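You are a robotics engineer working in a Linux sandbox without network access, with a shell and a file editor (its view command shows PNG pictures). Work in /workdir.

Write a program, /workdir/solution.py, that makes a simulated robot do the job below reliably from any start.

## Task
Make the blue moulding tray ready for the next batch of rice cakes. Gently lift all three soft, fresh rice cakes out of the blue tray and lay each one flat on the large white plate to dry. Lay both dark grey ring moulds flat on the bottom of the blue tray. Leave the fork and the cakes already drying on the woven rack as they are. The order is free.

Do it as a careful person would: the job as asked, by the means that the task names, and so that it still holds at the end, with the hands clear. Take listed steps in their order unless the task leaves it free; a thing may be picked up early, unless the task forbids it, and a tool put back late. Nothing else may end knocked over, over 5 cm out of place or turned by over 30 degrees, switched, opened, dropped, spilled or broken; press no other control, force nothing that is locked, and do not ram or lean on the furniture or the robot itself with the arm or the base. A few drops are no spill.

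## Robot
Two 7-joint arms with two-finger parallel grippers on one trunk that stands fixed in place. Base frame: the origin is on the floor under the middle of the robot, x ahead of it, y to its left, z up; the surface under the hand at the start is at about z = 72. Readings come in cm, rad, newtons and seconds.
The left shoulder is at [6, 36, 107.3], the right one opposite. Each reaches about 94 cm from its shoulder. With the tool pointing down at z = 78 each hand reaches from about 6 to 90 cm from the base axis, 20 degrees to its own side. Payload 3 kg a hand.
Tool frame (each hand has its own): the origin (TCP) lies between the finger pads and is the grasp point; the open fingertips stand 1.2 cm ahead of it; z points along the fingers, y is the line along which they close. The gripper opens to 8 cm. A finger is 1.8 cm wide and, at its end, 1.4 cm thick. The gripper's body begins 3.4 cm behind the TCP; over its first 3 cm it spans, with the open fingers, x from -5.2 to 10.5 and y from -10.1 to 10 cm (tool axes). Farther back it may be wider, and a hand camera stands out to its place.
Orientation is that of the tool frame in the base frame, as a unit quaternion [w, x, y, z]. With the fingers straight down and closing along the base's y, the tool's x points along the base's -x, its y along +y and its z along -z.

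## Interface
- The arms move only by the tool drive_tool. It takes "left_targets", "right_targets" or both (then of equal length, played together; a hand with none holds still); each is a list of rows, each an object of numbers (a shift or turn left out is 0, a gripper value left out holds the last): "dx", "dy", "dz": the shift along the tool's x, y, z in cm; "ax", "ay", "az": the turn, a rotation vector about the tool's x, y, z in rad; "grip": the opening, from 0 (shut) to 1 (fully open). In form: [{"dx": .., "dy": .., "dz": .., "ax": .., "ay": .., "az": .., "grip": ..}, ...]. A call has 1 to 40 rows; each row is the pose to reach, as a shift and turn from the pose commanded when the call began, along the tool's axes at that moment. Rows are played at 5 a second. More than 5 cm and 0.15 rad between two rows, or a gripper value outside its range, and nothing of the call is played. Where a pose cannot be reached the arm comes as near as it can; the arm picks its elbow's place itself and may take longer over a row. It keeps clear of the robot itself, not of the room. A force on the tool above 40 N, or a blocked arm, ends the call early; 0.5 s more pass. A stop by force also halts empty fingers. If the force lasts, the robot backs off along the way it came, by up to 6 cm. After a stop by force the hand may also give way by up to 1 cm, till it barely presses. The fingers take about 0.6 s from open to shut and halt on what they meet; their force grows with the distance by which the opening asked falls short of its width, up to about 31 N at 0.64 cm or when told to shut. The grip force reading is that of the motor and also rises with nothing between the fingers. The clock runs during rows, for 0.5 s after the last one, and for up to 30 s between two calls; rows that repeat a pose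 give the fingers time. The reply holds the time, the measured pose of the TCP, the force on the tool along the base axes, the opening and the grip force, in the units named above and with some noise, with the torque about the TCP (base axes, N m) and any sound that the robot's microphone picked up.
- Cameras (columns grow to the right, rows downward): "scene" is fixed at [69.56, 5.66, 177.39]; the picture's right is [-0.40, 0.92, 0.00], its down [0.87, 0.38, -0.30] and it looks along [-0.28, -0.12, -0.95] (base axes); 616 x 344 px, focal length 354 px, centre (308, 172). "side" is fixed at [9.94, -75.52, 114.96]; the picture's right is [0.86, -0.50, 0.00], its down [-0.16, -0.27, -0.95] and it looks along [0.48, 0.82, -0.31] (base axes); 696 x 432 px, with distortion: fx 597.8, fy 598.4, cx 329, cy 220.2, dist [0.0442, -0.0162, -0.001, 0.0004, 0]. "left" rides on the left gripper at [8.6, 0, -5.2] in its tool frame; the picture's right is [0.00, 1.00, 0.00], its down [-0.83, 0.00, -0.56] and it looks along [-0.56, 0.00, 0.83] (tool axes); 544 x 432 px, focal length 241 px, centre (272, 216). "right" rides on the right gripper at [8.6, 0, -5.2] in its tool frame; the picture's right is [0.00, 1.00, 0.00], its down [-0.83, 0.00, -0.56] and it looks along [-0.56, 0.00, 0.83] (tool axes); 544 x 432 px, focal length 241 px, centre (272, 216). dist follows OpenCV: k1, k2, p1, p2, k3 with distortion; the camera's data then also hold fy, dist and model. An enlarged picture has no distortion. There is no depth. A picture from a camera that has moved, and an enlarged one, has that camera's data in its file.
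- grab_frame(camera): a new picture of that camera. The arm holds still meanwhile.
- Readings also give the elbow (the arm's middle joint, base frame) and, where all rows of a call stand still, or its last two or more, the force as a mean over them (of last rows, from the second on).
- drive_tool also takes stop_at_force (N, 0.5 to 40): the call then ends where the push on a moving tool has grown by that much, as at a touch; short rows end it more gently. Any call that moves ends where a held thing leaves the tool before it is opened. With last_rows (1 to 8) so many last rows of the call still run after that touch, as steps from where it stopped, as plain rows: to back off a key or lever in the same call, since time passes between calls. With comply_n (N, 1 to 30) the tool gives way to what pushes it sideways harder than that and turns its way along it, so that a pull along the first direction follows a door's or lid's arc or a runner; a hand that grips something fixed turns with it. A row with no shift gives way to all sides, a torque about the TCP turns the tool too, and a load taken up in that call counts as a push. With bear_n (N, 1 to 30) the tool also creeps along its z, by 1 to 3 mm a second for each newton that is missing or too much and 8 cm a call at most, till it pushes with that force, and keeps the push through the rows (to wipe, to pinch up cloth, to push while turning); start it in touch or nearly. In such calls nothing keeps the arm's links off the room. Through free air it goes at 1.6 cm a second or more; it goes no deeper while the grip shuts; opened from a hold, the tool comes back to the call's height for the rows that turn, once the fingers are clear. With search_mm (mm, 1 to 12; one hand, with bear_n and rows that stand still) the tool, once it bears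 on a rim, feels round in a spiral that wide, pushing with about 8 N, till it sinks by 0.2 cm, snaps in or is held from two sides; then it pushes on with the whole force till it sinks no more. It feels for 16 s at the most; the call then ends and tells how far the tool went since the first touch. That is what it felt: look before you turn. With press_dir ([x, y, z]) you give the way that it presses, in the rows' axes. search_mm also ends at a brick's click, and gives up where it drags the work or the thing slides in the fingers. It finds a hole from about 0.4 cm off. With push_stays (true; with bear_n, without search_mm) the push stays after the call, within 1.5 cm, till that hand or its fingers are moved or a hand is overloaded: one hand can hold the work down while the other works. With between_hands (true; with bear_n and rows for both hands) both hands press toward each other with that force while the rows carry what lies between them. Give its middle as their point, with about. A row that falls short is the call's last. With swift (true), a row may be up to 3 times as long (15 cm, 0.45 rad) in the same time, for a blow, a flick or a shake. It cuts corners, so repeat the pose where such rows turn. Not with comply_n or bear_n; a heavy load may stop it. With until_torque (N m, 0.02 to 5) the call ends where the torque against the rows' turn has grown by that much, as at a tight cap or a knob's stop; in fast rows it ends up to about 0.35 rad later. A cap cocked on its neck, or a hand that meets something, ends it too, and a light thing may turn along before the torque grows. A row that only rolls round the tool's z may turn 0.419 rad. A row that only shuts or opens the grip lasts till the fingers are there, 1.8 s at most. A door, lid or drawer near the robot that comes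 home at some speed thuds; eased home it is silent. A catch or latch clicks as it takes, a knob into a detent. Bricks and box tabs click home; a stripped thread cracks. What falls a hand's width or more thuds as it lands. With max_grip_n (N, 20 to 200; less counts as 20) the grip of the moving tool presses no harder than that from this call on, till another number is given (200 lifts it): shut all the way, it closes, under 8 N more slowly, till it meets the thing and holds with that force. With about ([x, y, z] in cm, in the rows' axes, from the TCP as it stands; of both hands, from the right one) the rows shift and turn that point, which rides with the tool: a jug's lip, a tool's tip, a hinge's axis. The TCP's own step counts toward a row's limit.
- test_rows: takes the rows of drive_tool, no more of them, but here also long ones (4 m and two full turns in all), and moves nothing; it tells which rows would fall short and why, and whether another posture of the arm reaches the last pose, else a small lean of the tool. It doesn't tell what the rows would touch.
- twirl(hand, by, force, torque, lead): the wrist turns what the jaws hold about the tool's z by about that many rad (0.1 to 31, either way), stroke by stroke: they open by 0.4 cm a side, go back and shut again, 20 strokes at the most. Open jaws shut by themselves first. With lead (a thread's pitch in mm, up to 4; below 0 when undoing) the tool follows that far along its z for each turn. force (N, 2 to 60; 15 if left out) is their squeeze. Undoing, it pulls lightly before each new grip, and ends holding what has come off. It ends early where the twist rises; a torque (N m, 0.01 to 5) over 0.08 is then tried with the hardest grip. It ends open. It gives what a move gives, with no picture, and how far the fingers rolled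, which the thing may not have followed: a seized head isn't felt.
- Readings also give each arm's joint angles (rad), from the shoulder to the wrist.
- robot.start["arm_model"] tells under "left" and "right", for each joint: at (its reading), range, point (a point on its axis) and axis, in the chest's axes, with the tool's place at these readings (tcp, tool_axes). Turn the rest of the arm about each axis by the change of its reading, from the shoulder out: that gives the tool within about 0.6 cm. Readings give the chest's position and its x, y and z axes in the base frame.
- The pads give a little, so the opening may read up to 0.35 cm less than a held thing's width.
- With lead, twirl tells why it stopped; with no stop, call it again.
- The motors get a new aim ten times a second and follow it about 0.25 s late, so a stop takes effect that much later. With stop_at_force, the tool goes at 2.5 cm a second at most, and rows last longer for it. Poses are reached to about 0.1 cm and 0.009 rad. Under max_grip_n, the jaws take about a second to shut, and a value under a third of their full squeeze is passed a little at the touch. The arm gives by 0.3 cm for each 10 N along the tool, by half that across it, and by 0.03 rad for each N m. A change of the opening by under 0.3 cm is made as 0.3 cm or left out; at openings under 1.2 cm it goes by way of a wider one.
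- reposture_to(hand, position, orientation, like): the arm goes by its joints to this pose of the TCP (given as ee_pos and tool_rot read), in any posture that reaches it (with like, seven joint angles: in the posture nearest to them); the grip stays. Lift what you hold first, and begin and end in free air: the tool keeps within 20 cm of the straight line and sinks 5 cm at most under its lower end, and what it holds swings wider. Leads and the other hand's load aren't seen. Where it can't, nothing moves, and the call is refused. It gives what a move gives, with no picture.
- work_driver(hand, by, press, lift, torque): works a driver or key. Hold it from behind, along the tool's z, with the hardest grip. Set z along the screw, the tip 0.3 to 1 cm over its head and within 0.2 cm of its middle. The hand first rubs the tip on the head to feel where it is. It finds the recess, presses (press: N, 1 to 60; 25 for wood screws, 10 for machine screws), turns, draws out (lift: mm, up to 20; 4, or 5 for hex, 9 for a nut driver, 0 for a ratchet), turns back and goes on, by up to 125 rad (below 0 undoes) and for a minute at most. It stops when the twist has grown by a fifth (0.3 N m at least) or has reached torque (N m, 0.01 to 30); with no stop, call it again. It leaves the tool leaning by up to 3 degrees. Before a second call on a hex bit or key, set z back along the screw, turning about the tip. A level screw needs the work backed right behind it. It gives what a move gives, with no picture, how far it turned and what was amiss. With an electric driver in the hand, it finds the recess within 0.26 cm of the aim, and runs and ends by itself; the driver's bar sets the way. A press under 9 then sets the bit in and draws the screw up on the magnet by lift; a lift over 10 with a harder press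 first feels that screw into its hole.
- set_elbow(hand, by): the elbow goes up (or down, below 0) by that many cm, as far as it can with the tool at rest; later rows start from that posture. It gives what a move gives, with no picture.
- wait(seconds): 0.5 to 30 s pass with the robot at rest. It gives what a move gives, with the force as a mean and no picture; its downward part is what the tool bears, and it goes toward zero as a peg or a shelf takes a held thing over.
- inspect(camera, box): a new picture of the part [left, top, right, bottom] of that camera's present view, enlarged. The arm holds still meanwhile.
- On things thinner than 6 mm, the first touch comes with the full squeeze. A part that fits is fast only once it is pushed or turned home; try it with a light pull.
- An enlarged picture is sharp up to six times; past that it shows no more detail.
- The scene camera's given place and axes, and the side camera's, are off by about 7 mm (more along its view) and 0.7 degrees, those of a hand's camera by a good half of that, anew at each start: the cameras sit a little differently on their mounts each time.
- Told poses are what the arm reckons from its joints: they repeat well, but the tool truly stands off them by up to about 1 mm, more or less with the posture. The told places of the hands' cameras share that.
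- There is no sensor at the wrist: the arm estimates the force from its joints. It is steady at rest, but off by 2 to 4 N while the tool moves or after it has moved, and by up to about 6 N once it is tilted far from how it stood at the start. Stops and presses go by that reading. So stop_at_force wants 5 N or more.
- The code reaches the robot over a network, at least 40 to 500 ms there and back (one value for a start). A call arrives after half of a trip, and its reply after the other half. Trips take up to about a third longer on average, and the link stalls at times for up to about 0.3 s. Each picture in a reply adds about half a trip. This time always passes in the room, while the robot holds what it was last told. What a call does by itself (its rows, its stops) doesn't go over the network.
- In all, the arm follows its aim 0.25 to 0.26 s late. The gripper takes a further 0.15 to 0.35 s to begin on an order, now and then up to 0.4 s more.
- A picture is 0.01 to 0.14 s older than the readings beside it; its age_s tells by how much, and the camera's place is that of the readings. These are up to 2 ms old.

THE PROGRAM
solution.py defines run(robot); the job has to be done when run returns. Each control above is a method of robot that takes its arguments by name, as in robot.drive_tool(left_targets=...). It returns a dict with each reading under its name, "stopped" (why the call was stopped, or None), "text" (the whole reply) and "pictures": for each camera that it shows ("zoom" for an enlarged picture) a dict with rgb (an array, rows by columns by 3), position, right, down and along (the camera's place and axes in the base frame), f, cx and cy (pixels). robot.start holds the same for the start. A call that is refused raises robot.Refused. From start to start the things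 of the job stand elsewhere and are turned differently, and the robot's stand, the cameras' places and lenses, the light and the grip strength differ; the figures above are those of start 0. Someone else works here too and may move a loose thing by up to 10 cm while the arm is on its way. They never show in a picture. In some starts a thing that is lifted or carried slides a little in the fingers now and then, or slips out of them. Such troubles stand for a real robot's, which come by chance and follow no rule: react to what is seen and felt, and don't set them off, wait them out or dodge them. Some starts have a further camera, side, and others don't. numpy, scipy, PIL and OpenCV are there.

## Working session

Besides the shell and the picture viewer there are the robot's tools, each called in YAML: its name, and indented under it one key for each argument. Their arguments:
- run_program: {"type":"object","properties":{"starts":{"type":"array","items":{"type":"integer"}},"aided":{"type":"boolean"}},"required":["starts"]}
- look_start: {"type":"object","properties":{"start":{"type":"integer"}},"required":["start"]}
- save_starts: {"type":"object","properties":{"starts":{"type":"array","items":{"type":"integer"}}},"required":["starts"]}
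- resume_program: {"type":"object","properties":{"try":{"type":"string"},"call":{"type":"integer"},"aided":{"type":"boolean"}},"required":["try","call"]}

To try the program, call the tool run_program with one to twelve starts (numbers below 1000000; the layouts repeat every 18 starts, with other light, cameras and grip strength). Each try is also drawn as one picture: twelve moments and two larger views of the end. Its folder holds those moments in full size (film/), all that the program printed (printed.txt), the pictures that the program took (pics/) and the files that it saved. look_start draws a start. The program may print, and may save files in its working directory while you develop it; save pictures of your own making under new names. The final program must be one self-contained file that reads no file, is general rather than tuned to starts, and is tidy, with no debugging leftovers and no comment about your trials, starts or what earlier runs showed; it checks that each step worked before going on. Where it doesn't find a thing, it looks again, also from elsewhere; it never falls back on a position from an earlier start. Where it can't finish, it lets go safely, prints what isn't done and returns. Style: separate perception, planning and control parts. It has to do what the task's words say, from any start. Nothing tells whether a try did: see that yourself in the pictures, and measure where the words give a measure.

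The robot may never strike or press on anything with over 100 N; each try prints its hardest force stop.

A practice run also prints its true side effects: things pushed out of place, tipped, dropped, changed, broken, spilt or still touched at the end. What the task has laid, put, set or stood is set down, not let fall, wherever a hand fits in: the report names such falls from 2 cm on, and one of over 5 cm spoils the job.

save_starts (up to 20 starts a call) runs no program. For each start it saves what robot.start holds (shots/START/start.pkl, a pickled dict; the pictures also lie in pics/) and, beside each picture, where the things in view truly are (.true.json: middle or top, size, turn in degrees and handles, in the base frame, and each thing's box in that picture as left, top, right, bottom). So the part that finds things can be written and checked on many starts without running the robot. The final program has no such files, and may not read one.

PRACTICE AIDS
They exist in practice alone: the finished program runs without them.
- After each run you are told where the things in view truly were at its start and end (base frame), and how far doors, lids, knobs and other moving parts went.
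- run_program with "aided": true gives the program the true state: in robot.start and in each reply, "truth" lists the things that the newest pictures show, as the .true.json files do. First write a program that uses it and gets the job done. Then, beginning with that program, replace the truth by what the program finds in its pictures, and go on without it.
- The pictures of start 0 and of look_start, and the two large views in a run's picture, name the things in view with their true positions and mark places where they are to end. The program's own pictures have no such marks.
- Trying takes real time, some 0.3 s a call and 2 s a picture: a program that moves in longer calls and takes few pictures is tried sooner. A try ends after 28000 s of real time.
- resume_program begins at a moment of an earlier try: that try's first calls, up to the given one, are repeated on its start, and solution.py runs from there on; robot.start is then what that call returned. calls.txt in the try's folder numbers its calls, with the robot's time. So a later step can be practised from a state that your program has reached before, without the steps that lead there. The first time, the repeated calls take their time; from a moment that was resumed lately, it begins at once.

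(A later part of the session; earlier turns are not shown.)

```bash
cd /workdir && ls -la . src dev && cat dev/build.sh && cat src/a_head.py src/b_perception.py
```

```text
.:
total 92
drwxr-xr-x  9 agent agent  4096 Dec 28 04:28 .
drwxr-xr-x 22 root  root   4096 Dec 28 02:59 ..
drwxr-xr-x  2 agent agent  4096 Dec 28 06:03 dev
drwxr-xr-x  2 agent agent  4096 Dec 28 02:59 pics
drwxr-xr-x 61 agent agent  4096 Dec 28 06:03 runs
drwxr-xr-x 20 agent agent  4096 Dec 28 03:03 shots
-rw-r--r--  1 agent agent 53353 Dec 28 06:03 solution.py
drwxr-xr-x  2 agent agent  4096 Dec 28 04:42 src
drwxr-xr-x  2 agent agent  4096 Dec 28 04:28 src_v1
drwxr-xr-x  3 agent agent  4096 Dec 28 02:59 start0

dev:
total 9524
drwxr-xr-x 2 agent agent    4096 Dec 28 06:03 .
drwxr-xr-x 9 agent agent    4096 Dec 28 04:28 ..
-rwxr-xr-x 1 agent agent     337 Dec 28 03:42 build.sh
-rw-r--r-- 1 agent agent    3294 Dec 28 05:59 dry.pkl
-rw-r--r-- 1 agent agent     594 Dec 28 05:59 dry.py
-rw-r--r-- 1 agent agent     439 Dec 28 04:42 ed.py
-rw-r--r-- 1 agent agent     803 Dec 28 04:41 ev2.py
-rw-r--r-- 1 agent agent    1803 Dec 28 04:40 ev_plate.py
-rw-r--r-- 1 agent agent    2484 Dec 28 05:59 ev_rack.py
-rw-r--r-- 1 agent agent     945 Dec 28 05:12 exp_a.py
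-rw-r--r-- 1 agent agent     723 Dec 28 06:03 exp_b.py
-rw-r--r-- 1 agent agent    1268 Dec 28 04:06 exp_body.py
-rw-r--r-- 1 agent agent    1013 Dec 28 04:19 exp_grip.py
-rw-r--r-- 1 agent agent    2076 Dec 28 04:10 exp_hold.py
-rw-r--r-- 1 agent agent     694 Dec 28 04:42 far.py
-rw-r--r-- 1 agent agent     943 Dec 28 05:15 fault.py
-rw-r--r-- 1 agent agent     981 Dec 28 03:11 geo.py
-rw-r--r-- 1 agent agent    2304 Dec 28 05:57 hook.py
-rw-r--r-- 1 agent agent    1784 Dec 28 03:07 lib.py
-rw-r--r-- 1 agent agent 1769572 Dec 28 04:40 m.png
-rw-r--r-- 1 agent agent  937043 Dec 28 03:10 m2.png
-rw-r--r-- 1 agent agent     557 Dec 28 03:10 mont.py
-rw-r--r-- 1 agent agent    1112 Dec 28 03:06 ov.py
-rw-r--r-- 1 agent agent 2373009 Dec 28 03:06 ov0.png
-rw-r--r-- 1 agent agent 2269499 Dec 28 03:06 ov1.png
-rw-r--r-- 1 agent agent 2229398 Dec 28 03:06 ov2.png
-rw-r--r-- 1 agent agent    1301 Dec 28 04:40 rp.py
-rw-r--r-- 1 agent agent     817 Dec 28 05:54 sh.py
-rw-r--r-- 1 agent agent    1098 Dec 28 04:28 sum.py
-rw-r--r-- 1 agent agent     582 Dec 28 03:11 t1.py
-rw-r--r-- 1 agent agent     507 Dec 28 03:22 t2.py
-rw-r--r-- 1 agent agent     306 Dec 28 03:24 t3.py
-rw-r--r-- 1 agent agent     319 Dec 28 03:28 t4.py
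-rw-r--r-- 1 agent agent     657 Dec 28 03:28 t5.py
-rw-r--r-- 1 agent agent     581 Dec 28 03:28 t6.py
-rw-r--r-- 1 agent agent     705 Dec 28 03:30 t7.py
-rw-r--r-- 1 agent agent    2955 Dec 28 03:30 t8.py
-rw-r--r-- 1 agent agent    1088 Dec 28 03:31 t9.py
-rw-r--r-- 1 agent agent    1155 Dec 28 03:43 tc.py
-rw-r--r-- 1 agent agent    1295 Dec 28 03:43 tcol.py
-rw-r--r-- 1 agent agent    2037 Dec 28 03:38 tfit.py
-rw-r--r-- 1 agent agent    2258 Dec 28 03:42 tp.py
-rw-r--r-- 1 agent agent    1217 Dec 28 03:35 tq.py
-rw-r--r-- 1 agent agent    1398 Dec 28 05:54 tr.py

src:
total 68
drwxr-xr-x 2 agent agent  4096 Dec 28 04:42 .
drwxr-xr-x 9 agent agent  4096 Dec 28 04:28 ..
-rw-r--r-- 1 agent agent  6229 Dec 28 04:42 a_head.py
-rw-r--r-- 1 agent agent 20931 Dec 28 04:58 b_perception.py
-rw-r--r-- 1 agent agent 11404 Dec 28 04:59 c_planning.py
-rw-r--r-- 1 agent agent  3688 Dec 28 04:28 d_control.py
-rw-r--r-- 1 agent agent 10624 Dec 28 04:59 e_job.py
#!/bin/bash
# build.sh [dev-hook files...]: final file when no hook is given
cd /workdir
if [ $# -eq 0 ]; then cat src/[a-e]_*.py | grep -v '# DEV$' > solution.py; else cat src/[a-e]_*.py "$@" > solution.py; fi
python3 -m pyflakes solution.py 2>/dev/null; python3 -c "import ast;ast.parse(open('solution.py').read())"; wc -l solution.py
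"""Move the three fresh rice cakes from the blue tray to the white plate, then lay the two
ring moulds in the tray.

Lengths are in cm, angles in rad, places in the robot's base frame. The parts are:
perception (pictures to things), planning (things to hand poses), control (hand poses to
robot calls) and the job, which surveys, moves one thing and surveys again till all is done.
"""
from dataclasses import dataclass, field, replace
from itertools import combinations, product
from typing import Optional

import cv2
import numpy as np
from scipy.optimize import minimize
from scipy.spatial.transform import Rotation


@dataclass(frozen=True)
class Kind:
    """A kind of thing to be moved. Its outline shows at the height of its waist. Approach and
    release are openings of the hand; gap is the room left under the fingers as they let go."""
    name: str
    count: int
    destination: str
    radius: float
    height: float
    waist: float
    approach: float
    release: float
    gap: float


CAKE = Kind("rice cake", 3, "plate", radius=2.5, height=1.7, waist=0.65,
            approach=6.4, release=5.3, gap=0.5)
RING = Kind("ring mould", 2, "tray", radius=2.95, height=1.2, waist=0.6,
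            approach=7.4, release=7.0, gap=0.2)
RING_WALL = 0.35
# A cake is too soft to be felt, so it is held by a set opening that only just carries it.
CAKE_HOLD = 4.1

# What the things lie on.
RACK_Z = 72.0
PLATE_RADIUS, PLATE_WELL, PLATE_SHOULDER = 13.55, 6.7, 8.8
PLATE_FLOOR_Z, PLATE_SHOULDER_Z, PLATE_RIM_Z = 72.8, 74.25, 74.8
TRAY_HALF, TRAY_CORNER = np.array([18.15, 14.0]), 3.0
TRAY_FLOOR_Z, TRAY_RIM_Z = 72.35, 77.25
TRAY_RIM_WIDTH, TRAY_WALL_INSET = 1.3, 3.2

# The robot. The hand's measures are in its tool frame.
SIDES = {"left": 1, "right": -1}
SHOULDER = np.array([6.0, 36.0, 107.3])
WRIST_REACH, WRIST_BACK, WRIST_ASIDE = (26.0, 71.3), 20.73, 8.8
WRIST_TURN, WRIST_TURN_MIDDLE = 2.65, np.pi / 4
FULL_OPENING = 8.0
CAMERA_PLACE = np.array([8.645, 0.0, -5.22])
CAMERA_AXES = np.array([[0.0, 1.0, 0.0], [-0.8271, 0.0, -0.562], [-0.562, 0.0, 0.8271]])


class StepFailed(Exception):
    """A step did not have its effect. The job looks again and goes on from what it sees."""


def unit(angle):
    return np.stack([np.cos(angle), np.sin(angle)], -1)


def circle(count):
    return unit(np.arange(count) * 2 * np.pi / count)


def grid(centre, half, step):
    ticks = np.arange(-half, half + step / 2, step)
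    return np.stack(np.meshgrid(centre[0] + ticks, centre[1] + ticks, indexing="ij"), -1)


def at_height(xy, z):
    xy = np.asarray(xy, float)
    return np.concatenate([xy, np.broadcast_to(z, xy.shape[:-1])[..., None]], -1)


def distance(a, b):
    """Horizontal distance."""
    return np.linalg.norm(np.asarray(a)[..., :2] - np.asarray(b)[..., :2], axis=-1)


@dataclass
class Tray:
    xy: np.ndarray
    yaw: float
    rim_z = TRAY_RIM_Z
    floor_inset = TRAY_WALL_INSET

    @property
    def axes(self):
        return np.array([unit(self.yaw), unit(self.yaw + np.pi / 2)])

    def inset(self, xy):
        """How far points lie inside the outer edge (below 0: outside)."""
        beyond = np.abs((np.asarray(xy) - self.xy) @ self.axes.T) - (TRAY_HALF - TRAY_CORNER)
        return (TRAY_CORNER - np.linalg.norm(np.maximum(beyond, 0), axis=-1)
                - np.minimum(beyond.max(-1), 0))

    def height(self, xy):
        return np.interp(self.inset(xy), [TRAY_RIM_WIDTH, TRAY_WALL_INSET],
                         [TRAY_RIM_Z, TRAY_FLOOR_Z])

    def outline(self):
        """Points along the four straight outer edges, and their outward normals."""
        points, normals = [], []
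        for axis, sign in product((0, 1), (1, -1)):
            length = TRAY_HALF[1 - axis] - TRAY_CORNER
            for along in np.arange(-length, length, 0.7):
                normals.append(sign * self.axes[axis])
                points.append(self.xy + normals[-1] * TRAY_HALF[axis]
                              + along * self.axes[1 - axis])
        return np.array(points), np.array(normals)


@dataclass
class Plate:
    xy: np.ndarray
    rim_z = PLATE_RIM_Z
    floor_inset = PLATE_RADIUS - PLATE_WELL

    def inset(self, xy):
        """How far points lie inside the outer edge (below 0: outside)."""
        return PLATE_RADIUS - distance(xy, self.xy)

    def height(self, xy):
        return np.interp(distance(xy, self.xy), [PLATE_WELL, PLATE_SHOULDER, PLATE_RADIUS],
                         [PLATE_FLOOR_Z, PLATE_SHOULDER_Z, PLATE_RIM_Z])


@dataclass(eq=False)
class Thing:
    """A cake or a ring on a support ("tray", "plate" or "rack"), whose height there is ground.
    Its match is the share of its outline that was seen."""
    kind: Kind
    support: str
    xy: np.ndarray
    ground: float
    match: float = 0.0

    def among(self, things):
        """Whether one of these things lies at the same place."""
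        return any(distance(self.xy, other.xy) < 2 for other in things)


@dataclass
class Scene:
    """What is known of the work place. Dishes are the tray and the plate, by name. Clutter holds,
    for each support, top points of what lies there and is to be left alone."""
    dishes: dict = field(default_factory=dict)
    things: list = field(default_factory=list)
    clutter: dict = field(default_factory=dict)

    def of_kind(self, kind):
        return [thing for thing in self.things if thing.kind is kind]

    def on(self, support):
        return [thing for thing in self.things if thing.support == support]

    def ground(self, support, xy):
        return RACK_Z if support == "rack" else float(self.dishes[support].height(xy))

    def add(self, things):
        """Take in newly seen things; each replaces what was known at its place."""
        self.things = things + [old for old in self.things if not old.among(things)]

    def keep_best_seen(self):
        """Keep no more things of each kind than there are."""
        self.things = [thing for kind in (CAKE, RING) for thing in
                       sorted(self.of_kind(kind), key=lambda thing: -thing.match)[:kind.count]]

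    def clear(self, support):
        self.things = [thing for thing in self.things if thing.support != support]
        self.clutter.pop(support, None)


# ---------------------------------------------------------------------------- perception

OUTLINE_BLUR = 0.6


def blur(image, sigma):
    return cv2.GaussianBlur(image.astype(np.float32), (0, 0), sigma)


def disc(radius, step):
    return cv2.getStructuringElement(cv2.MORPH_ELLIPSE, (2 * round(radius / step) + 1,) * 2)


def lookup(image, pixels):
    """Interpolated values of an image at pixel places given in an array of rows by columns."""
    return cv2.remap(image, (pixels - 0.5).astype(np.float32), None, cv2.INTER_LINEAR)


def tool_pixels(picture, points, mount_error):
    """Where points of the tool frame show in a hand camera's picture."""
    local = (points - CAMERA_PLACE - mount_error) @ CAMERA_AXES.T
    return picture["f"] * local[..., :2] / local[..., 2:] + [picture["cx"], picture["cy"]]


def measure_mount_error(picture, opening):
    """How far the camera truly sits from its told place, from the outline of the dark finger
    pads. Gives the shift in the tool frame and the quality of the match."""
    inner, outer = opening / 2 + 0.05, opening / 2 + 0.94
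    shoulder, front, back, low, high = opening / 2 + 0.82, 0.88, -0.82, 0.93, -0.59
    edges = np.array([[(front, outer, low), (front, outer, high)],
                      [(front, shoulder, high), (back, shoulder, high)],
                      [(front, inner, low), (front, outer, low)],
                      [(back, shoulder, high), (back, inner, high)]])
    edges = np.concatenate([edges, edges * [1, -1, 1]])
    pads = np.repeat([[front, opening / 2 + 0.5, high], [front, -opening / 2 - 0.5, high]], 4, 0)
    ends = tool_pixels(picture, edges, 0)
    normals = (ends[:, 1] - ends[:, 0])[:, ::-1] * [-1, 1]
    normals /= np.linalg.norm(normals, axis=1, keepdims=True)
    normals *= np.sign(((ends[:, 0] - tool_pixels(picture, pads, 0)) * normals).sum(1))[:, None]
    shares = np.linspace(0.12, 0.88, 10)[:, None]
    points = (edges[:, :1] + shares * (edges[:, 1:] - edges[:, :1])).reshape(-1, 3)
    normals = np.repeat(normals, len(shares), 0)
    light = np.log(blur(picture["rgb"].max(2), 0.8) + 10)

    def match(shifts, gap, gain):
        pixels = tool_pixels(picture, points, shifts[:, None])
        rise = lookup(light, pixels + gap * normals) - lookup(light, pixels - gap * normals)
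        return np.tanh(gain * rise).mean(1)

    ticks = np.arange(-1.4, 1.41, 0.1)
    shifts = np.array(list(product(ticks, ticks, ticks)))
    rough = shifts[np.argmax(match(shifts, 2.5, 2.0))]
    fine = minimize(lambda shift: -match(shift[None], 1.2, 0.7)[0], rough, method="Nelder-Mead",
                    options={"initial_simplex": rough + 0.04 * np.eye(4, 3), "xatol": 0.003})
    return fine.x, -fine.fun


class View:
    """A hand camera's picture, as feature images that are read at points of the room."""

    def __init__(self, picture, mount_error, opening, holding=False):
        self.picture, self.mount_error = picture, mount_error
        self.axes = np.array([picture["right"], picture["down"], picture["along"]], float)
        self.position = picture["position"] + (CAMERA_AXES @ mount_error) @ self.axes
        red, green, blue = np.moveaxis(np.log(blur(picture["rgb"], 1.0) + 12), 2, 0)
        self.light = np.log(blur(picture["rgb"].mean(2), 0.6) + 12)
        self.blue = np.minimum(green, blue) - red - 3 * np.maximum(green - blue - 0.08, 0)
        self.green = green - np.maximum(red, blue)
        self.cool = blue - red
        self.white = np.minimum(np.minimum(red, green), blue)
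        self.uncovered = self._uncovered(opening, holding)

    def _uncovered(self, opening, holding):
        """The part of the picture that neither the hand nor its load hides."""
        mask = np.zeros(self.light.shape, np.uint8)
        mask[2:int(0.915 * len(mask)), 2:-2] = 1
        levels = [(1.3, 1.1, -0.2, 1.7), (-0.8, 1.1, -0.2, 1.8), (-3.5, 1.5, 0.6, 3.2)]
        solids = [[(x * half, side * (opening / 2 + y), z)
                   for z, half, *span in pair for x in (1, -1) for y in span]
                  for side in (1, -1) for pair in (levels[:2], levels[1:])]
        if holding:
            solids.append(np.concatenate([at_height(3.3 * circle(16), z) for z in (-0.7, 2.0)]))
        for solid in solids:
            pixels = tool_pixels(self.picture, np.array(solid), self.mount_error)
            cv2.fillConvexPoly(mask, cv2.convexHull(np.round(pixels).astype(np.int32)), 0)
        return mask

    def pixels(self, points):
        local = (points - self.position) @ self.axes.T
        pixels = self.picture["f"] * local[..., :2] / np.maximum(local[..., 2:], 1e-3)
        return np.clip(pixels + [self.picture["cx"], self.picture["cy"]], 0, self.light.shape[::-1])

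    def sees(self, points):
        """Which points of the room are in sight."""
        columns, rows = np.moveaxis(self.pixels(points).astype(int), -1, 0)
        return np.pad(self.uncovered, (0, 1))[rows, columns] > 0

    def read(self, feature, xy, z):
        """A feature's values at points (rows by columns) of height z, and which are in sight."""
        points = at_height(xy, z)
        return lookup(feature, self.pixels(points)), self.sees(points)
< truncated lines 356-373 >
...blur(self.light, 0.2 * scale)), 0.18 * scale)


def edge_offsets(view, feature, points, normals, z, reach, least):
    """Where the feature falls most steeply along each normal, and whether it falls by least.
    Also tells which of these lines are in sight."""
    steps = np.linspace(-reach, reach, 41)
    values, seen = view.read(feature, points[:, None] + steps[:, None] * normals[:, None], z)
    values = cv2.blur(values, (3, 1))
    fall = np.maximum(values[:, :-4] - values[:, 4:], 0)
    near_peak = np.abs(np.arange(fall.shape[1]) - fall.argmax(1)[:, None]) <= 3
    weights = fall ** 2 * near_peak + 1e-12
    offsets = (weights * steps[2:-2]).sum(1) / weights.sum(1)
    seen = seen.all(1)
    return offsets, seen & (fall.max(1) > least), seen


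def robust_solve(terms, offsets, found, tolerance, stiffness=0.01):
    """Least squares that ignores stray offsets. Gives the solution and the rows that agree."""
    weights = found.astype(float)
    damping = np.diag(np.broadcast_to(stiffness, terms.shape[1]))
    for scale in (8, 4, 2, 1.4, 1, 1):
        solution = np.linalg.solve(terms.T * weights @ terms + damping, terms.T * weights @ offsets)
        misses = offsets - terms @ solution
        weights = found / (1 + (misses / (scale * tolerance)) ** 2) ** 2
    return solution, found & (np.abs(misses) < 2 * tolerance)


def shifted(values, radius, count, step):
    """Copies of a map that hold the values found at this radius, one for each direction."""
    return np.array([np.roll(values, tuple(-np.round(radius * way / step).astype(int)), (0, 1))
                     for way in circle(count)])


def peaks(score, xy, least, spacing):
    """Places of the highest scores, best first, at least a spacing apart."""
    score, places = score.copy(), []
    while score.max() > least:
        places.append(xy[np.unravel_index(score.argmax(), score.shape)])
        score[distance(xy, places[-1]) < spacing] = least
    return places


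def track_tray(view, tray):
    """The tray's pose refined on its edges, or None if the edges in sight are not there."""
    for span in (1.5, 0.8):
        points, normals = tray.outline()
        offsets, found, seen = edge_offsets(view, view.blue, points, normals, TRAY_RIM_Z, span, 0.05)
        arms = points - tray.xy
        turn = (arms[:, 0] * normals[:, 1] - arms[:, 1] * normals[:, 0]) / 10
        rise = (view.slant(points, TRAY_RIM_Z) * normals).sum(1)
        change, agree = robust_solve(np.column_stack([normals, turn, rise]), offsets, found, 0.15,
                                     [2.0, 2.0, 2.0, 5.0])
        if agree.sum() < max(0.6 * seen.sum(), 8):
            return None
        tray = Tray(tray.xy + change[:2], tray.yaw + change[2] / 10)
    return tray


def find_tray(view):
    """The tray: a blue rectangle of the right size, wholly in sight."""
    step = 0.3
    xy = view.footprint(50, step)
    blue, seen = view.read(view.blue, xy, TRAY_RIM_Z)
    mask = cv2.morphologyEx(((blue > 0.3) & seen).astype(np.uint8), cv2.MORPH_OPEN, np.ones((3, 3)))
    count, labels, stats, _ = cv2.connectedComponentsWithStats(mask)
    if count < 2:
        return None
    patch = xy[labels == 1 + stats[1:, cv2.CC_STAT_AREA].argmax()].astype(np.float32)
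    centre, size, degrees = cv2.minAreaRect(patch)
    if np.abs(np.sort(size)[::-1] - 2 * TRAY_HALF).max() > 2.5:
        return None
    return track_tray(view, Tray(np.array(centre), np.radians(degrees + 90 * (size[1] > size[0]))))


def track_plate(view, plate):
    """The plate's place refined on its outline, or None if the outline is not there."""
    normals = circle(96)
    for span in (1.5, 1.0):
        points = plate.xy + PLATE_RADIUS * normals
        offsets, found, seen = edge_offsets(view, view.white, points, normals, PLATE_RIM_Z, span, 0.06)
        rise = (view.slant(points, PLATE_RIM_Z) * normals).sum(1)
        change, agree = robust_solve(np.column_stack([normals, rise]), offsets, found, 0.2,
                                     [0.3, 0.3, 0.5])
        if agree.sum() < max(0.6 * seen.sum(), 20) or abs(change[2]) > 1.2:
            return None
        plate = Plate(plate.xy + change[:2])
    return plate


def find_plate(view):
    """The plate: a disc of the right size that is whiter than what lies round it."""
    step = 0.5
    xy = view.footprint(60, step)
    white, seen = view.read(view.white, xy, PLATE_RIM_Z)
    inner, outer = (shifted(white, PLATE_RADIUS + d, 48, step) for d in (-0.9, 0.9))
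    both = np.logical_and(*(shifted(seen, PLATE_RADIUS + d, 48, step) for d in (-0.9, 0.9)))
    score = (np.tanh((inner - outer) / 0.3) * both).sum(0) / np.maximum(both.sum(0), 22)
    plates = (track_plate(view, Plate(place)) for place in peaks(score, xy, 0.5, 4)[:3])
    return next(filter(None, plates), None)


FIND_DISH = {"tray": find_tray, "plate": find_plate}


def support_map(view, scene, support, step):
    """A grid over a support, the height of its ground, and the cells that show that support."""
    if support == "rack":
        xy, ground = view.footprint(min(50, 1.6 * (view.position[2] - RACK_Z)), step), RACK_Z
    else:
        centre = scene.dishes[support].xy
        xy, ground = grid(centre, 22, step), scene.ground(support, centre)
    level = ground + 0.7
    shows = view.sees(at_height(xy, level))
    for name, dish in scene.dishes.items():
        inset = dish.inset(xy - view.slant(xy, level) * (dish.rim_z - level))
        shows &= inset > 0.7 if name == support else (inset < -0.3) | (support == "tray")
    return xy, ground, shows


def cake_feature(view, support, place, z):
    """The feature in which rice stands out from this support, and by how much at least."""
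    if support == "tray":
        return -view.blue, 0.3
    if support == "plate":
        warm = -blur(view.cool, 0.15 * view.scale(place, z))
        return np.log(view.grain(place, z) + 0.004) + 8 * warm, 1.4
    return blur(view.white + 2 * view.cool, 1.5), 0.3


def ring_feature(view, support):
    """The feature in which a ring stands out from this support, and by how much at least."""
    if support == "tray":
        return -view.blue, 0.12
    if support == "plate":
        return -view.white, 0.3
    return view.cool, 0.05


def rice_mask(view, scene, support, step):
    """A grid over a support and the cells that stand out from it as rice does."""
    xy, ground, shows = support_map(view, scene, support, step)
    if not shows.any():
        return xy, shows
    feature, contrast = cake_feature(view, support, xy[shows].mean(0), ground)
    level = ground + CAKE.waist
    values = view.read(feature, xy, level)[0]
    if support == "rack":
        grain = blur(view.read(view.grain(xy[shows].mean(0), ground), xy, level)[0], 0.8 / step)
        shows &= grain > 0.3 * np.percentile(grain[shows], 85)
        shows &= view.read(view.green, xy, level)[0] < 0.08
    return xy, shows & (values > np.percentile(values[shows], 35) + contrast)


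def refine(view, scene, kind, support, xy):
    """A thing measured on its outline near a place, or None if no such outline is there."""
    level = scene.ground(support, xy) + kind.waist
    if kind is CAKE:
        feature, contrast = cake_feature(view, support, xy, level)
        half_height, least, enough = 0.35, 0.12 * contrast, 0.6
    else:
        feature, contrast = ring_feature(view, support)
        half_height, least, enough = RING.height / 2, 0.4 * contrast, 0.45
    normals = circle(48)
    oval = unit(2 * np.arctan2(normals[:, 1], normals[:, 0]))
    terms = np.column_stack([normals, np.ones(len(normals)), oval])
    for span in (1.0, 0.7, 0.7):
        smear = half_height * np.abs(normals @ view.slant(xy, level))
        points = xy + (kind.radius + smear)[:, None] * normals
        offsets, found, _ = edge_offsets(view, feature, points, normals, level, span, least)
        change, agree = robust_solve(terms, offsets, found, 0.18, [0.1, 0.1, 0.3, 2.0, 2.0])
        xy = xy + change[:2]
    if agree.mean() < enough:
        return None
    return Thing(kind, support, xy, scene.ground(support, xy), agree.mean())


def cake_places(view, scene, support):
    """Middles of discs of rice."""
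    step = 0.15
    xy, mask = rice_mask(view, scene, support, step)
    mask = (blur(mask, 0.25 / step) > 0.5).astype(np.uint8)
    depth = step * cv2.distanceTransform(mask, cv2.DIST_L2, 5)
    return peaks(np.where(depth < 4.5, blur(depth, 2), 0), xy, 1.4, 3.6)


def ring_places(view, scene, support):
    """Middles of grey circles that differ from the support both inside and outside."""
    step = 0.2
    xy, ground, shows = support_map(view, scene, support, step)
    feature, contrast = ring_feature(view, support)
    level = ground + RING.waist
    values = blur(view.read(feature, xy, level)[0], 0.6)
    shows &= view.read(view.green, xy, level)[0] < 0.12
    radius = RING.radius - RING_WALL / 2
    wall, inner, outer = (shifted(values, radius + d, 20, step) for d in (0, -1.1, 1.1))
    standing_out = np.where(shifted(shows, radius, 20, step), wall - np.maximum(inner, outer), 0)
    return peaks(np.sort(standing_out, axis=0)[5:12].mean(0), xy, contrast, 4)


def find_things(view, scene, kind, support):
    """The things of one kind that a view shows on a support, the best seen first."""
    places = (cake_places if kind is CAKE else ring_places)(view, scene, support)
    candidates = filter(None, (refine(view, scene, kind, support, place) for place in places))
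    things = []
    for thing in sorted(candidates, key=lambda thing: -thing.match):
        if all(distance(thing.xy, other.xy) > 1.4 * kind.radius for other in things):
            things.append(thing)
    return things


def find_clutter(view, scene, support):
    """Top points of what else lies on a support: the fork, or the drying cakes."""
    step = 0.25
    if support == "plate":
        return np.zeros((0, 3))
    if support == "tray":
        xy, ground, shows = support_map(view, scene, support, step)
        blue = view.read(view.blue, xy, ground + 0.6)[0]
        mask = shows & (blue < 0.75 * cv2.morphologyEx(blue, cv2.MORPH_CLOSE, np.ones((17, 17))))
    else:
        xy, mask = rice_mask(view, scene, support, step)
        mask, ground = cv2.morphologyEx((blur(mask, 1.5) > 0.5).astype(np.uint8), cv2.MORPH_OPEN,
                                        disc(1.6, step)) > 0, RACK_Z
    for thing in scene.things:
        mask &= distance(xy, thing.xy) > thing.kind.radius + OUTLINE_BLUR
    _, labels, stats, _ = cv2.connectedComponentsWithStats(mask.astype(np.uint8))
    mask &= stats[labels, cv2.CC_STAT_AREA] * step ** 2 > 3.5
    return at_height(xy[mask], ground + 1.5)


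def observe(view, scene, support, kinds, close=False):
    """Add what a view shows on a support to the scene. Gives the things seen. From close by the
    drying cakes lie in the hand's shadow, so they are kept as they were known."""
    things = [thing for kind in kinds for thing in find_things(view, scene, kind, support)]
    scene.add(things)
    if not (close and support == "rack"):
        clutter, known = find_clutter(view, scene, support), scene.clutter.get(support, [])
        if len(known):
            clutter = np.concatenate([clutter, known[~view.sees(known)]])
        scene.clutter[support] = clutter
    return things


def read_scene(views):
    """The scene that some views show."""
    scene = Scene()
    for name, find in FIND_DISH.items():
        dish = next(filter(None, map(find, views)), None)
        if dish:
            scene.dishes[name] = dish
    for view in views:
        for name in scene.dishes:
            observe(view, scene, name, (CAKE, RING))
        observe(view, scene, "rack", [RING])
    scene.keep_best_seen()
    return scene


def add_stray_cakes(views, scene, drying):
    """Add fresh cakes that have fallen onto the rack on the way from the tray to the plate.
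    Drying holds the points of the cakes that were on the rack at the outset."""
    way = np.linspace(scene.dishes["tray"].xy, scene.dishes["plate"].xy, 20)
    strays = [cake for view in views for cake in find_things(view, scene, CAKE, "rack")
              if distance(way, cake.xy).min() < PLATE_RADIUS + CAKE.radius
              and (distance(drying, cake.xy) > CAKE.radius).all()]
    for cake in sorted(strays, key=lambda cake: -cake.match):
        if len(scene.of_kind(CAKE)) < CAKE.count and not cake.among(scene.things):
            scene.add([cake])
            clutter = scene.clutter["rack"]
            scene.clutter["rack"] = clutter[distance(clutter, cake.xy) > CAKE.radius + 1]


def missing(scene):
    """The names of what the job needs and the scene lacks."""
    return ([name for name in FIND_DISH if name not in scene.dishes]
            + [kind.name for kind in (CAKE, RING) if len(scene.of_kind(kind)) < kind.count])


def tray_stays(view, tray):
    """Whether, seen from close by, the blue ends where the tray's edge should be."""
    step = 0.5
    xy = grid(view.position, 22, step)
    blue, seen = view.read(view.blue, xy, TRAY_RIM_Z)
    slant = view.slant(xy, TRAY_RIM_Z)
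    margin = 0.7 + 0.4 * np.linalg.norm(slant, axis=-1)
    at_rim, at_floor = tray.inset(xy), tray.inset(xy + slant * (TRAY_RIM_Z - TRAY_FLOOR_Z))
    lacking = (at_rim > margin) & (at_floor < TRAY_WALL_INSET) & (blue < 0.15)
    excess = (at_rim < -margin) & (at_floor < 0) & (blue > 0.3)
    LOG("tray_stays", (seen & lacking).sum() * step ** 2, (seen & excess).sum() * step ** 2)  # DEV
    return (seen & (lacking | excess)).sum() * step ** 2 < 8


def plate_stays(view, plate):
    """Whether, seen from close by, the plate's outline is about where it should be."""
    seen = track_plate(view, plate)
    return seen is not None and distance(seen.xy, plate.xy) < 1.4


DISH_STAYS = {"tray": tray_stays, "plate": plate_stays}


def held_patch(view, rows, columns):
    """The part of a view round the top of a cake between the fingers."""
    column, row = tool_pixels(view.picture, np.array([0.4, 0, 0.1]), view.mount_error).astype(int)
    return blur(view.light, 1.0)[row - rows:row + rows, column - columns:column + columns]


def shows_rice(view):
    """Whether grains of rice are seen between the fingers."""
    patch = held_patch(view, 20, 30)
    LOG("grain", round(float(np.median(np.abs(patch - blur(patch, 5)))), 4))  # DEV
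    return np.median(np.abs(patch - blur(patch, 5))) > 0.015


def cake_slide(before, after):
    """How far the pattern of grains between the fingers has slid from one view to the next."""
    likeness = cv2.matchTemplate(held_patch(after, 50, 45), held_patch(before, 20, 30),
                                 cv2.TM_CCOEFF_NORMED)
    shift = np.unravel_index(likeness.argmax(), likeness.shape) - np.array(likeness.shape) // 2
    pixels_per_cm = before.picture["f"] * CAMERA_PLACE[0] / (CAMERA_PLACE @ CAMERA_PLACE)
    LOG("NCC", round(float(likeness.max()), 2), shift)  # DEV
    return np.linalg.norm(shift) / pixels_per_cm
```

```bash
cd /workdir && cat src/c_planning.py src/d_control.py
```

```text
# ------------------------------------------------------------------------------ planning

CARRY_Z, SURVEY_Z = 80.8, 112.0
TILTS = [(0, 0.025), (0, -0.025)] + [(pitch, 0) for pitch in np.arange(-0.7, 0.35, 0.1)]
CROWDING_COSTS = {0.2: 12.0, 0.6: 2.5, 1.0: 1.0, 1.6: 0.4}
HIGHEST_COST, NO_PLACE_COST = 16.0, 150.0


@dataclass
class Pose:
    """A pose of the TCP. Its angles are heading, pitch and roll. With all three 0 the fingers
    point down and the camera looks ahead; a pitch below 0 raises the camera."""
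    position: np.ndarray
    angles: np.ndarray

    def raised(self, by):
        return Pose(self.position + [0, 0, by], self.angles)

    def aloft(self):
        """The pose itself, or straight above it at the height at which things are carried."""
        return self.raised(max(CARRY_Z - self.position[2], 0))


def rotation(angles):
    return Rotation.from_euler("ZYX", np.multiply(angles, [1, -1, 1])).as_matrix() * [-1, 1, -1]


def shoulder(side):
    return SHOULDER * [1, SIDES[side], 1]


def middle_heading(side, position):
    """The heading in the middle of the range through which the wrist can turn at a place."""
    offset = position - shoulder(side)
    return np.arctan2(offset[..., 1], offset[..., 0]) - SIDES[side] * WRIST_TURN_MIDDLE


def reachable(side, position, angles):
    along = rotation(angles)[..., 2]
    offset = position - shoulder(side)
    aside = offset - along * (offset * along).sum(-1, keepdims=True)
    aside /= np.linalg.norm(aside, axis=-1, keepdims=True)
    stretch = np.linalg.norm(offset - WRIST_BACK * along - WRIST_ASIDE * aside, axis=-1)
    return ((WRIST_REACH[0] < stretch) & (stretch < WRIST_REACH[1])
            & (np.abs(angles[..., 0] - middle_heading(side, position)) < WRIST_TURN))


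def camera_pose(xy, pitch):
    """The pose that puts the hand's camera high above a place."""
    angles = np.array([0.0, pitch, 0.0])
    return Pose(at_height(xy, SURVEY_Z) - rotation(angles) @ CAMERA_PLACE, angles)


def park_pose(side):
    return Pose(np.array([45.0, 45.0 * SIDES[side], 105.0]), np.zeros(3))


def hand_outline(narrow, wide):
    """Points on the underside of the hand, with the fingers anywhere between two openings."""
    def slab(x_range, y_range, z, step):
        ticks = [np.linspace(low, high, int(np.ceil((high - low) / step)) + 1)
                 for low, high in (x_range, y_range)]
        return at_height(list(product(*ticks)), z)

    finger = np.concatenate([slab((-half, half), (narrow / 2, wide / 2 + thickness), z, step)
                             for z, half, thickness, step in
                             ((1.2, 0.9, 1.4, 0.5), (-0.4, 1.0, 1.9, 1.0), (-1.9, 1.3, 2.6, 1.0))])
    body = [slab((-2.0, 2.0), (-9.6, 9.6), -3.45, 1.0), slab((-3.2, 3.2), (-10.1, 10.1), -4.5, 2.0),
            slab((-5.2, -3.2), (-5.0, 5.0), -4.5, 1.2), slab((3.2, 10.3), (-2.5, 2.5), -4.9, 1.2)]
    return np.concatenate([finger, finger * [1, -1, 1], *body])


class Terrain:
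    """A height map of all that the hand could meet round a place."""
    HALF, STEP = 30, 0.2

    def __init__(self, scene, centre, without=None):
        xy = grid(centre, self.HALF, self.STEP)
        self.corner = xy[0, 0]
        height = np.full(xy.shape[:2], RACK_Z)
        for dish in scene.dishes.values():
            height = np.maximum(height, np.where(dish.inset(xy) > 0, dish.height(xy), 0))
        for thing in scene.things:
            if thing is not without:
                covered = distance(xy, thing.xy) < thing.kind.radius
                height[covered] = np.maximum(height[covered], thing.ground + thing.kind.height)
        for points in scene.clutter.values():
            np.maximum.at(height, self._cells(points), points[:, 2])
        self.widened = {margin: cv2.dilate(height, disc(margin, self.STEP))
                        for margin in CROWDING_COSTS}

    def _cells(self, points):
        cells = np.round((points[..., :2] - self.corner) / self.STEP).astype(int)
        cells = np.clip(cells, 0, round(2 * self.HALF / self.STEP))
        return cells[..., 0], cells[..., 1]

    def crowding(self, points):
        """For each set of points, a cost that grows as they come near to anything."""
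        cells = self._cells(points)
        return sum(cost * np.clip((self.widened[margin][cells] - points[..., 2]).max(-1) / 0.3, 0, 1)
                   for margin, cost in CROWDING_COSTS.items())


@dataclass(frozen=True)
class Stance:
    """How the fingers stand round a thing: their range of openings, how far ahead of the TCP its
    middle lies, and the gaps under the fingertips that will do, each with a cost."""
    openings: tuple
    depth: float
    gaps: dict


def grasp_stance(kind):
    return Stance((2 * kind.radius, kind.approach), 0.55, {0.02: 0.0, 0.37: 6.3})


def release_stance(kind):
    return Stance((kind.release - 1.2, kind.release), 1.3,
                  {kind.gap + more: 5 * more for more in (0.0, 0.4, 0.8, 1.3)})


class HandPlanner:
    """Chooses how the hand of one side stands with its fingers round a place. It prefers room,
    and angles like the given ones. Balks are earlier poses that could not be taken; their
    headings are shunned."""

    def __init__(self, side, terrain, stance, like, balks):
        self.side, self.terrain, self.balks = side, terrain, balks
        options = np.array([(heading, *tilt, *gap) for heading, tilt, gap in
                            product(np.arange(-4.5, 4.6, 0.15), TILTS, stance.gaps.items())])
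        changes = np.abs(options[:, :3] - like)
        costs = changes @ [0.12, 5.0, 120.0] + 2.0 * (changes[:, 1] > 0.05) + options[:, 4]
        order = np.argsort(costs)
        self.angles, self.costs = options[order, :3], costs[order]
        turns = rotation(self.angles)
        self.outlines = hand_outline(*stance.openings) @ turns.transpose(0, 2, 1)
        self.offsets = -stance.depth * turns[..., 2]
        self.offsets[:, 2] = options[order, 3] - self.outlines[..., 2].min(1)

    def best(self, xy, ground):
        """The cheapest pose and its cost; None and infinity where there is none."""
        positions = at_height(xy, ground) + self.offsets
        costs = self.costs.copy()
        for balk in self.balks:
            if distance(balk.position, xy) < 2:
                costs += 4 * (np.abs(np.sin(self.angles[:, 0] - balk.angles[0])) < 0.4)
        options = np.flatnonzero(reachable(self.side, positions, self.angles))
        pose, least = None, HIGHEST_COST
        for batch in np.split(options, range(60, len(options), 60)):
            if not len(batch) or self.costs[batch[0]] >= least:
                break
            totals = costs[batch] + self.terrain.crowding(self.outlines[batch] + positions[batch, None])
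            if totals.min() < least:
                chosen = batch[totals.argmin()]
                pose, least = Pose(positions[chosen], self.angles[chosen]), totals.min()
        return pose, least if pose else np.inf


def plan_grasp(scene, thing, side, heading, balks):
    """The pose in which to take a thing, and its cost."""
    terrain = Terrain(scene, thing.xy, without=thing)
    planner = HandPlanner(side, terrain, grasp_stance(thing.kind), (heading, 0, 0), balks)
    return planner.best(thing.xy, thing.ground)


def spot_options(scene, kind):
    """Places in the destination where a thing could lie flat, and a cost for each."""
    dish = scene.dishes[kind.destination]
    if kind is CAKE:
        radii = np.array([2.0, 3.7, 4.2, 4.7])
        spots = (dish.xy + radii[:, None, None] * circle(24)).reshape(-1, 2)
        return spots, np.repeat([1.0, 0.0, 0.5, 3.0], 24)
    spots = dish.xy + grid((0, 0), 10, 2.5).reshape(-1, 2) @ dish.axes
    spots = spots[dish.inset(spots) > dish.floor_inset + kind.radius + 1.0]
    return spots, 0.05 * distance(spots, dish.xy)


def gap_cost(gap):
    """The cost of a gap between a laid thing and its neighbour."""
    return np.interp(gap, [0.1, 0.2, 0.6, 1.3, 3.0], [2 * NO_PLACE_COST, 12.0, 3.0, 0.3, 0.0])


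def plan_set_down(scene, kind, side, like, balks):
    """The pose in which to lay a thing down so that room is left for those still to come."""
    dish, laid = scene.dishes[kind.destination], scene.on(kind.destination)
    spots, costs = spot_options(scene, kind)
    for thing in laid:
        costs = costs + gap_cost(distance(spots, thing.xy) - kind.radius - thing.kind.radius)
    clutter = scene.clutter.get(kind.destination, [])
    if len(clutter):
        costs = costs + gap_cost(distance(spots[:, None], clutter).min(1) - kind.radius - 1.0)
    spots, costs = spots[costs < HIGHEST_COST], costs[costs < HIGHEST_COST]
    planner = HandPlanner(side, Terrain(scene, dish.xy), release_stance(kind), like, balks)
    plans = [planner.best(spot, scene.ground(kind.destination, spot)) for spot in spots]
    costs = costs + [cost for _, cost in plans]
    if not np.isfinite(costs).any():
        raise StepFailed(f"no free place in reach for a {kind.name}")
    costs = np.minimum(costs, NO_PLACE_COST)
    to_come = np.clip(kind.count - sum(thing.kind is kind for thing in laid), 1, len(spots))
    sets = np.array(list(combinations(range(len(spots)), to_come)))
    totals = costs[sets].sum(1)
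    for first, second in combinations(sets.T, 2):
        totals += gap_cost(distance(spots[first], spots[second]) - 2 * kind.radius)
    chosen = [plans[index][0] for index in sets[totals.argmin()] if plans[index][0]]
    return min(chosen, key=lambda pose: (pose.angles[1], -distance(pose.position, shoulder(side))))


def lies_well(scene, thing):
    """Whether a thing lies on the level floor of its destination, and on nothing else."""
    if thing.support != thing.kind.destination:
        return False
    dish, radius = scene.dishes[thing.support], thing.kind.radius
    overhang = 1.2 if thing.kind is CAKE else 0.2
    return (dish.inset(thing.xy) > dish.floor_inset + radius - overhang
            and (distance(scene.clutter[thing.support], thing.xy) > radius + OUTLINE_BLUR + 0.25).all()
            and all(distance(thing.xy, other.xy) > 0.85 * (radius + other.kind.radius)
                    for other in scene.on(thing.support) if other is not thing))


def next_in_turn(things):
    """Cakes come before rings, and what is still to be brought before what is to be laid anew."""
    def turn(thing):
        return thing.kind is RING, thing.support == thing.kind.destination

    return [thing for thing in things if turn(thing) == min(map(turn, things))]


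def nearer_side(*places):
    return min(SIDES, key=lambda side: distance(np.array(places), shoulder(side)).max())


def eased_path(poses, step, turn):
    """Poses along straight legs that start and end gently, at most step and turn apart."""
    knots = np.array([[*pose.position, *pose.angles] for pose in poses])
    legs = np.diff(knots, axis=0)
    efforts = np.maximum(np.linalg.norm(legs[:, :3], axis=1) / step,
                         np.abs(legs[:, 3:]).sum(1) / turn)
    marks = np.concatenate([[0], np.cumsum(efforts + 1e-6)])
    speeds = np.ones(int(np.ceil(marks[-1])) + 3)
    for count, share in enumerate((0.25, 0.5, 0.75)[:len(speeds) // 2]):
        speeds[[count, -1 - count]] = share
    samples = np.cumsum(speeds) * marks[-1] / speeds.sum()
    rows = np.column_stack([np.interp(samples, marks, column) for column in knots.T])
    return [Pose(row[:3], row[3:]) for row in rows]


# ------------------------------------------------------------------------------- control

FREE, LOADED, CAREFUL, CREEP = (4.0, 0.13), (1.8, 0.1), (0.5, 0.03), (0.15, 0.03)
ROWS_PER_CALL, TURN_PER_CALL = 40, 2.6
TOUCH_FORCE, BUMP_FORCE, GRIP_FORCE = 5, 10, 20


class Arm:
    """One arm with its gripper and its camera. Paces are (cm, rad) for each row."""

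    def __init__(self, robot, side):
        self.robot, self.side, self.readings = robot, side, robot.start
        self.mount_errors = []
        self.load = None

    @property
    def pose(self):
        position = np.array(self.readings[f"{self.side}_ee_pos"], float)
        turn = Rotation.from_quat(np.roll(self.readings[f"{self.side}_tool_rot"], -1)).as_matrix()
        angles = Rotation.from_matrix(turn * [-1, 1, -1]).as_euler("ZYX") * [1, -1, 1]
        middle = middle_heading(self.side, position)
        angles[0] = middle + (angles[0] - middle + np.pi) % (2 * np.pi) - np.pi
        return Pose(position, angles)

    @property
    def opening(self):
        return self.readings[f"{self.side}_width"]

    def look(self):
        picture = self.robot.grab_frame(camera=self.side)["pictures"][self.side]
        if self.opening > FULL_OPENING - 0.15 and len(self.mount_errors) < 4:
            self.mount_errors.append(measure_mount_error(picture, FULL_OPENING))
        mount_error = max(self.mount_errors, key=lambda entry: entry[1], default=[np.zeros(3)])[0]
        return View(picture, mount_error, self.opening, self.load is not None)

    def _drive(self, rows, **options):
        self.readings = self.robot.drive_tool(**{f"{self.side}_targets": rows}, **options)
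        return not self.readings["stopped"]

    def follow(self, poses, pace, **options):
        """Go through the poses. False if the robot ended the move early."""
        path = eased_path([self.pose, *poses], *pace)
        while path:
            start, rows = self.pose, []
            into_tool = rotation(start.angles).T
            while path and len(rows) < ROWS_PER_CALL and (
                    not rows or np.abs(path[0].angles - start.angles).sum() < TURN_PER_CALL):
                pose = path.pop(0)
                shift = into_tool @ (pose.position - start.position)
                turn = Rotation.from_matrix(into_tool @ rotation(pose.angles)).as_rotvec()
                rows.append(dict(zip(("dx", "dy", "dz", "ax", "ay", "az"), map(float, [*shift, *turn]))))
            if not self._drive(rows, **options):
                return False
        return True

    def travel(self, goal):
        """Go to a pose in free air, over all that stands on the work top. Whether it got there."""
        return (self.follow([self.pose.aloft(), goal.aloft()], LOADED if self.load else FREE)
                and np.linalg.norm(self.pose.position - goal.aloft().position) < 1.0)

    def rise(self, by):
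        return self.follow([self.pose.raised(by)], CAREFUL)

    def descend(self, goal, beyond, tolerance):
        """Lower the hand to a pose, or by so much beyond it, unless it touches something first.
        False if that happened more than the tolerance above the pose."""
        self.follow([goal.raised(tolerance + 0.6)], CAREFUL, stop_at_force=BUMP_FORCE)
        for _ in range(2):
            self.follow([goal.raised(-beyond)], CREEP, stop_at_force=TOUCH_FORCE)
            if self.pose.position[2] < goal.position[2] + tolerance:
                return True
        return False

    def set_opening(self, width, **options):
        for _ in range(2):
            self._drive([{"grip": width / FULL_OPENING}], **options)
            if width == 0 or abs(self.opening - width) < 0.2:
                return
```

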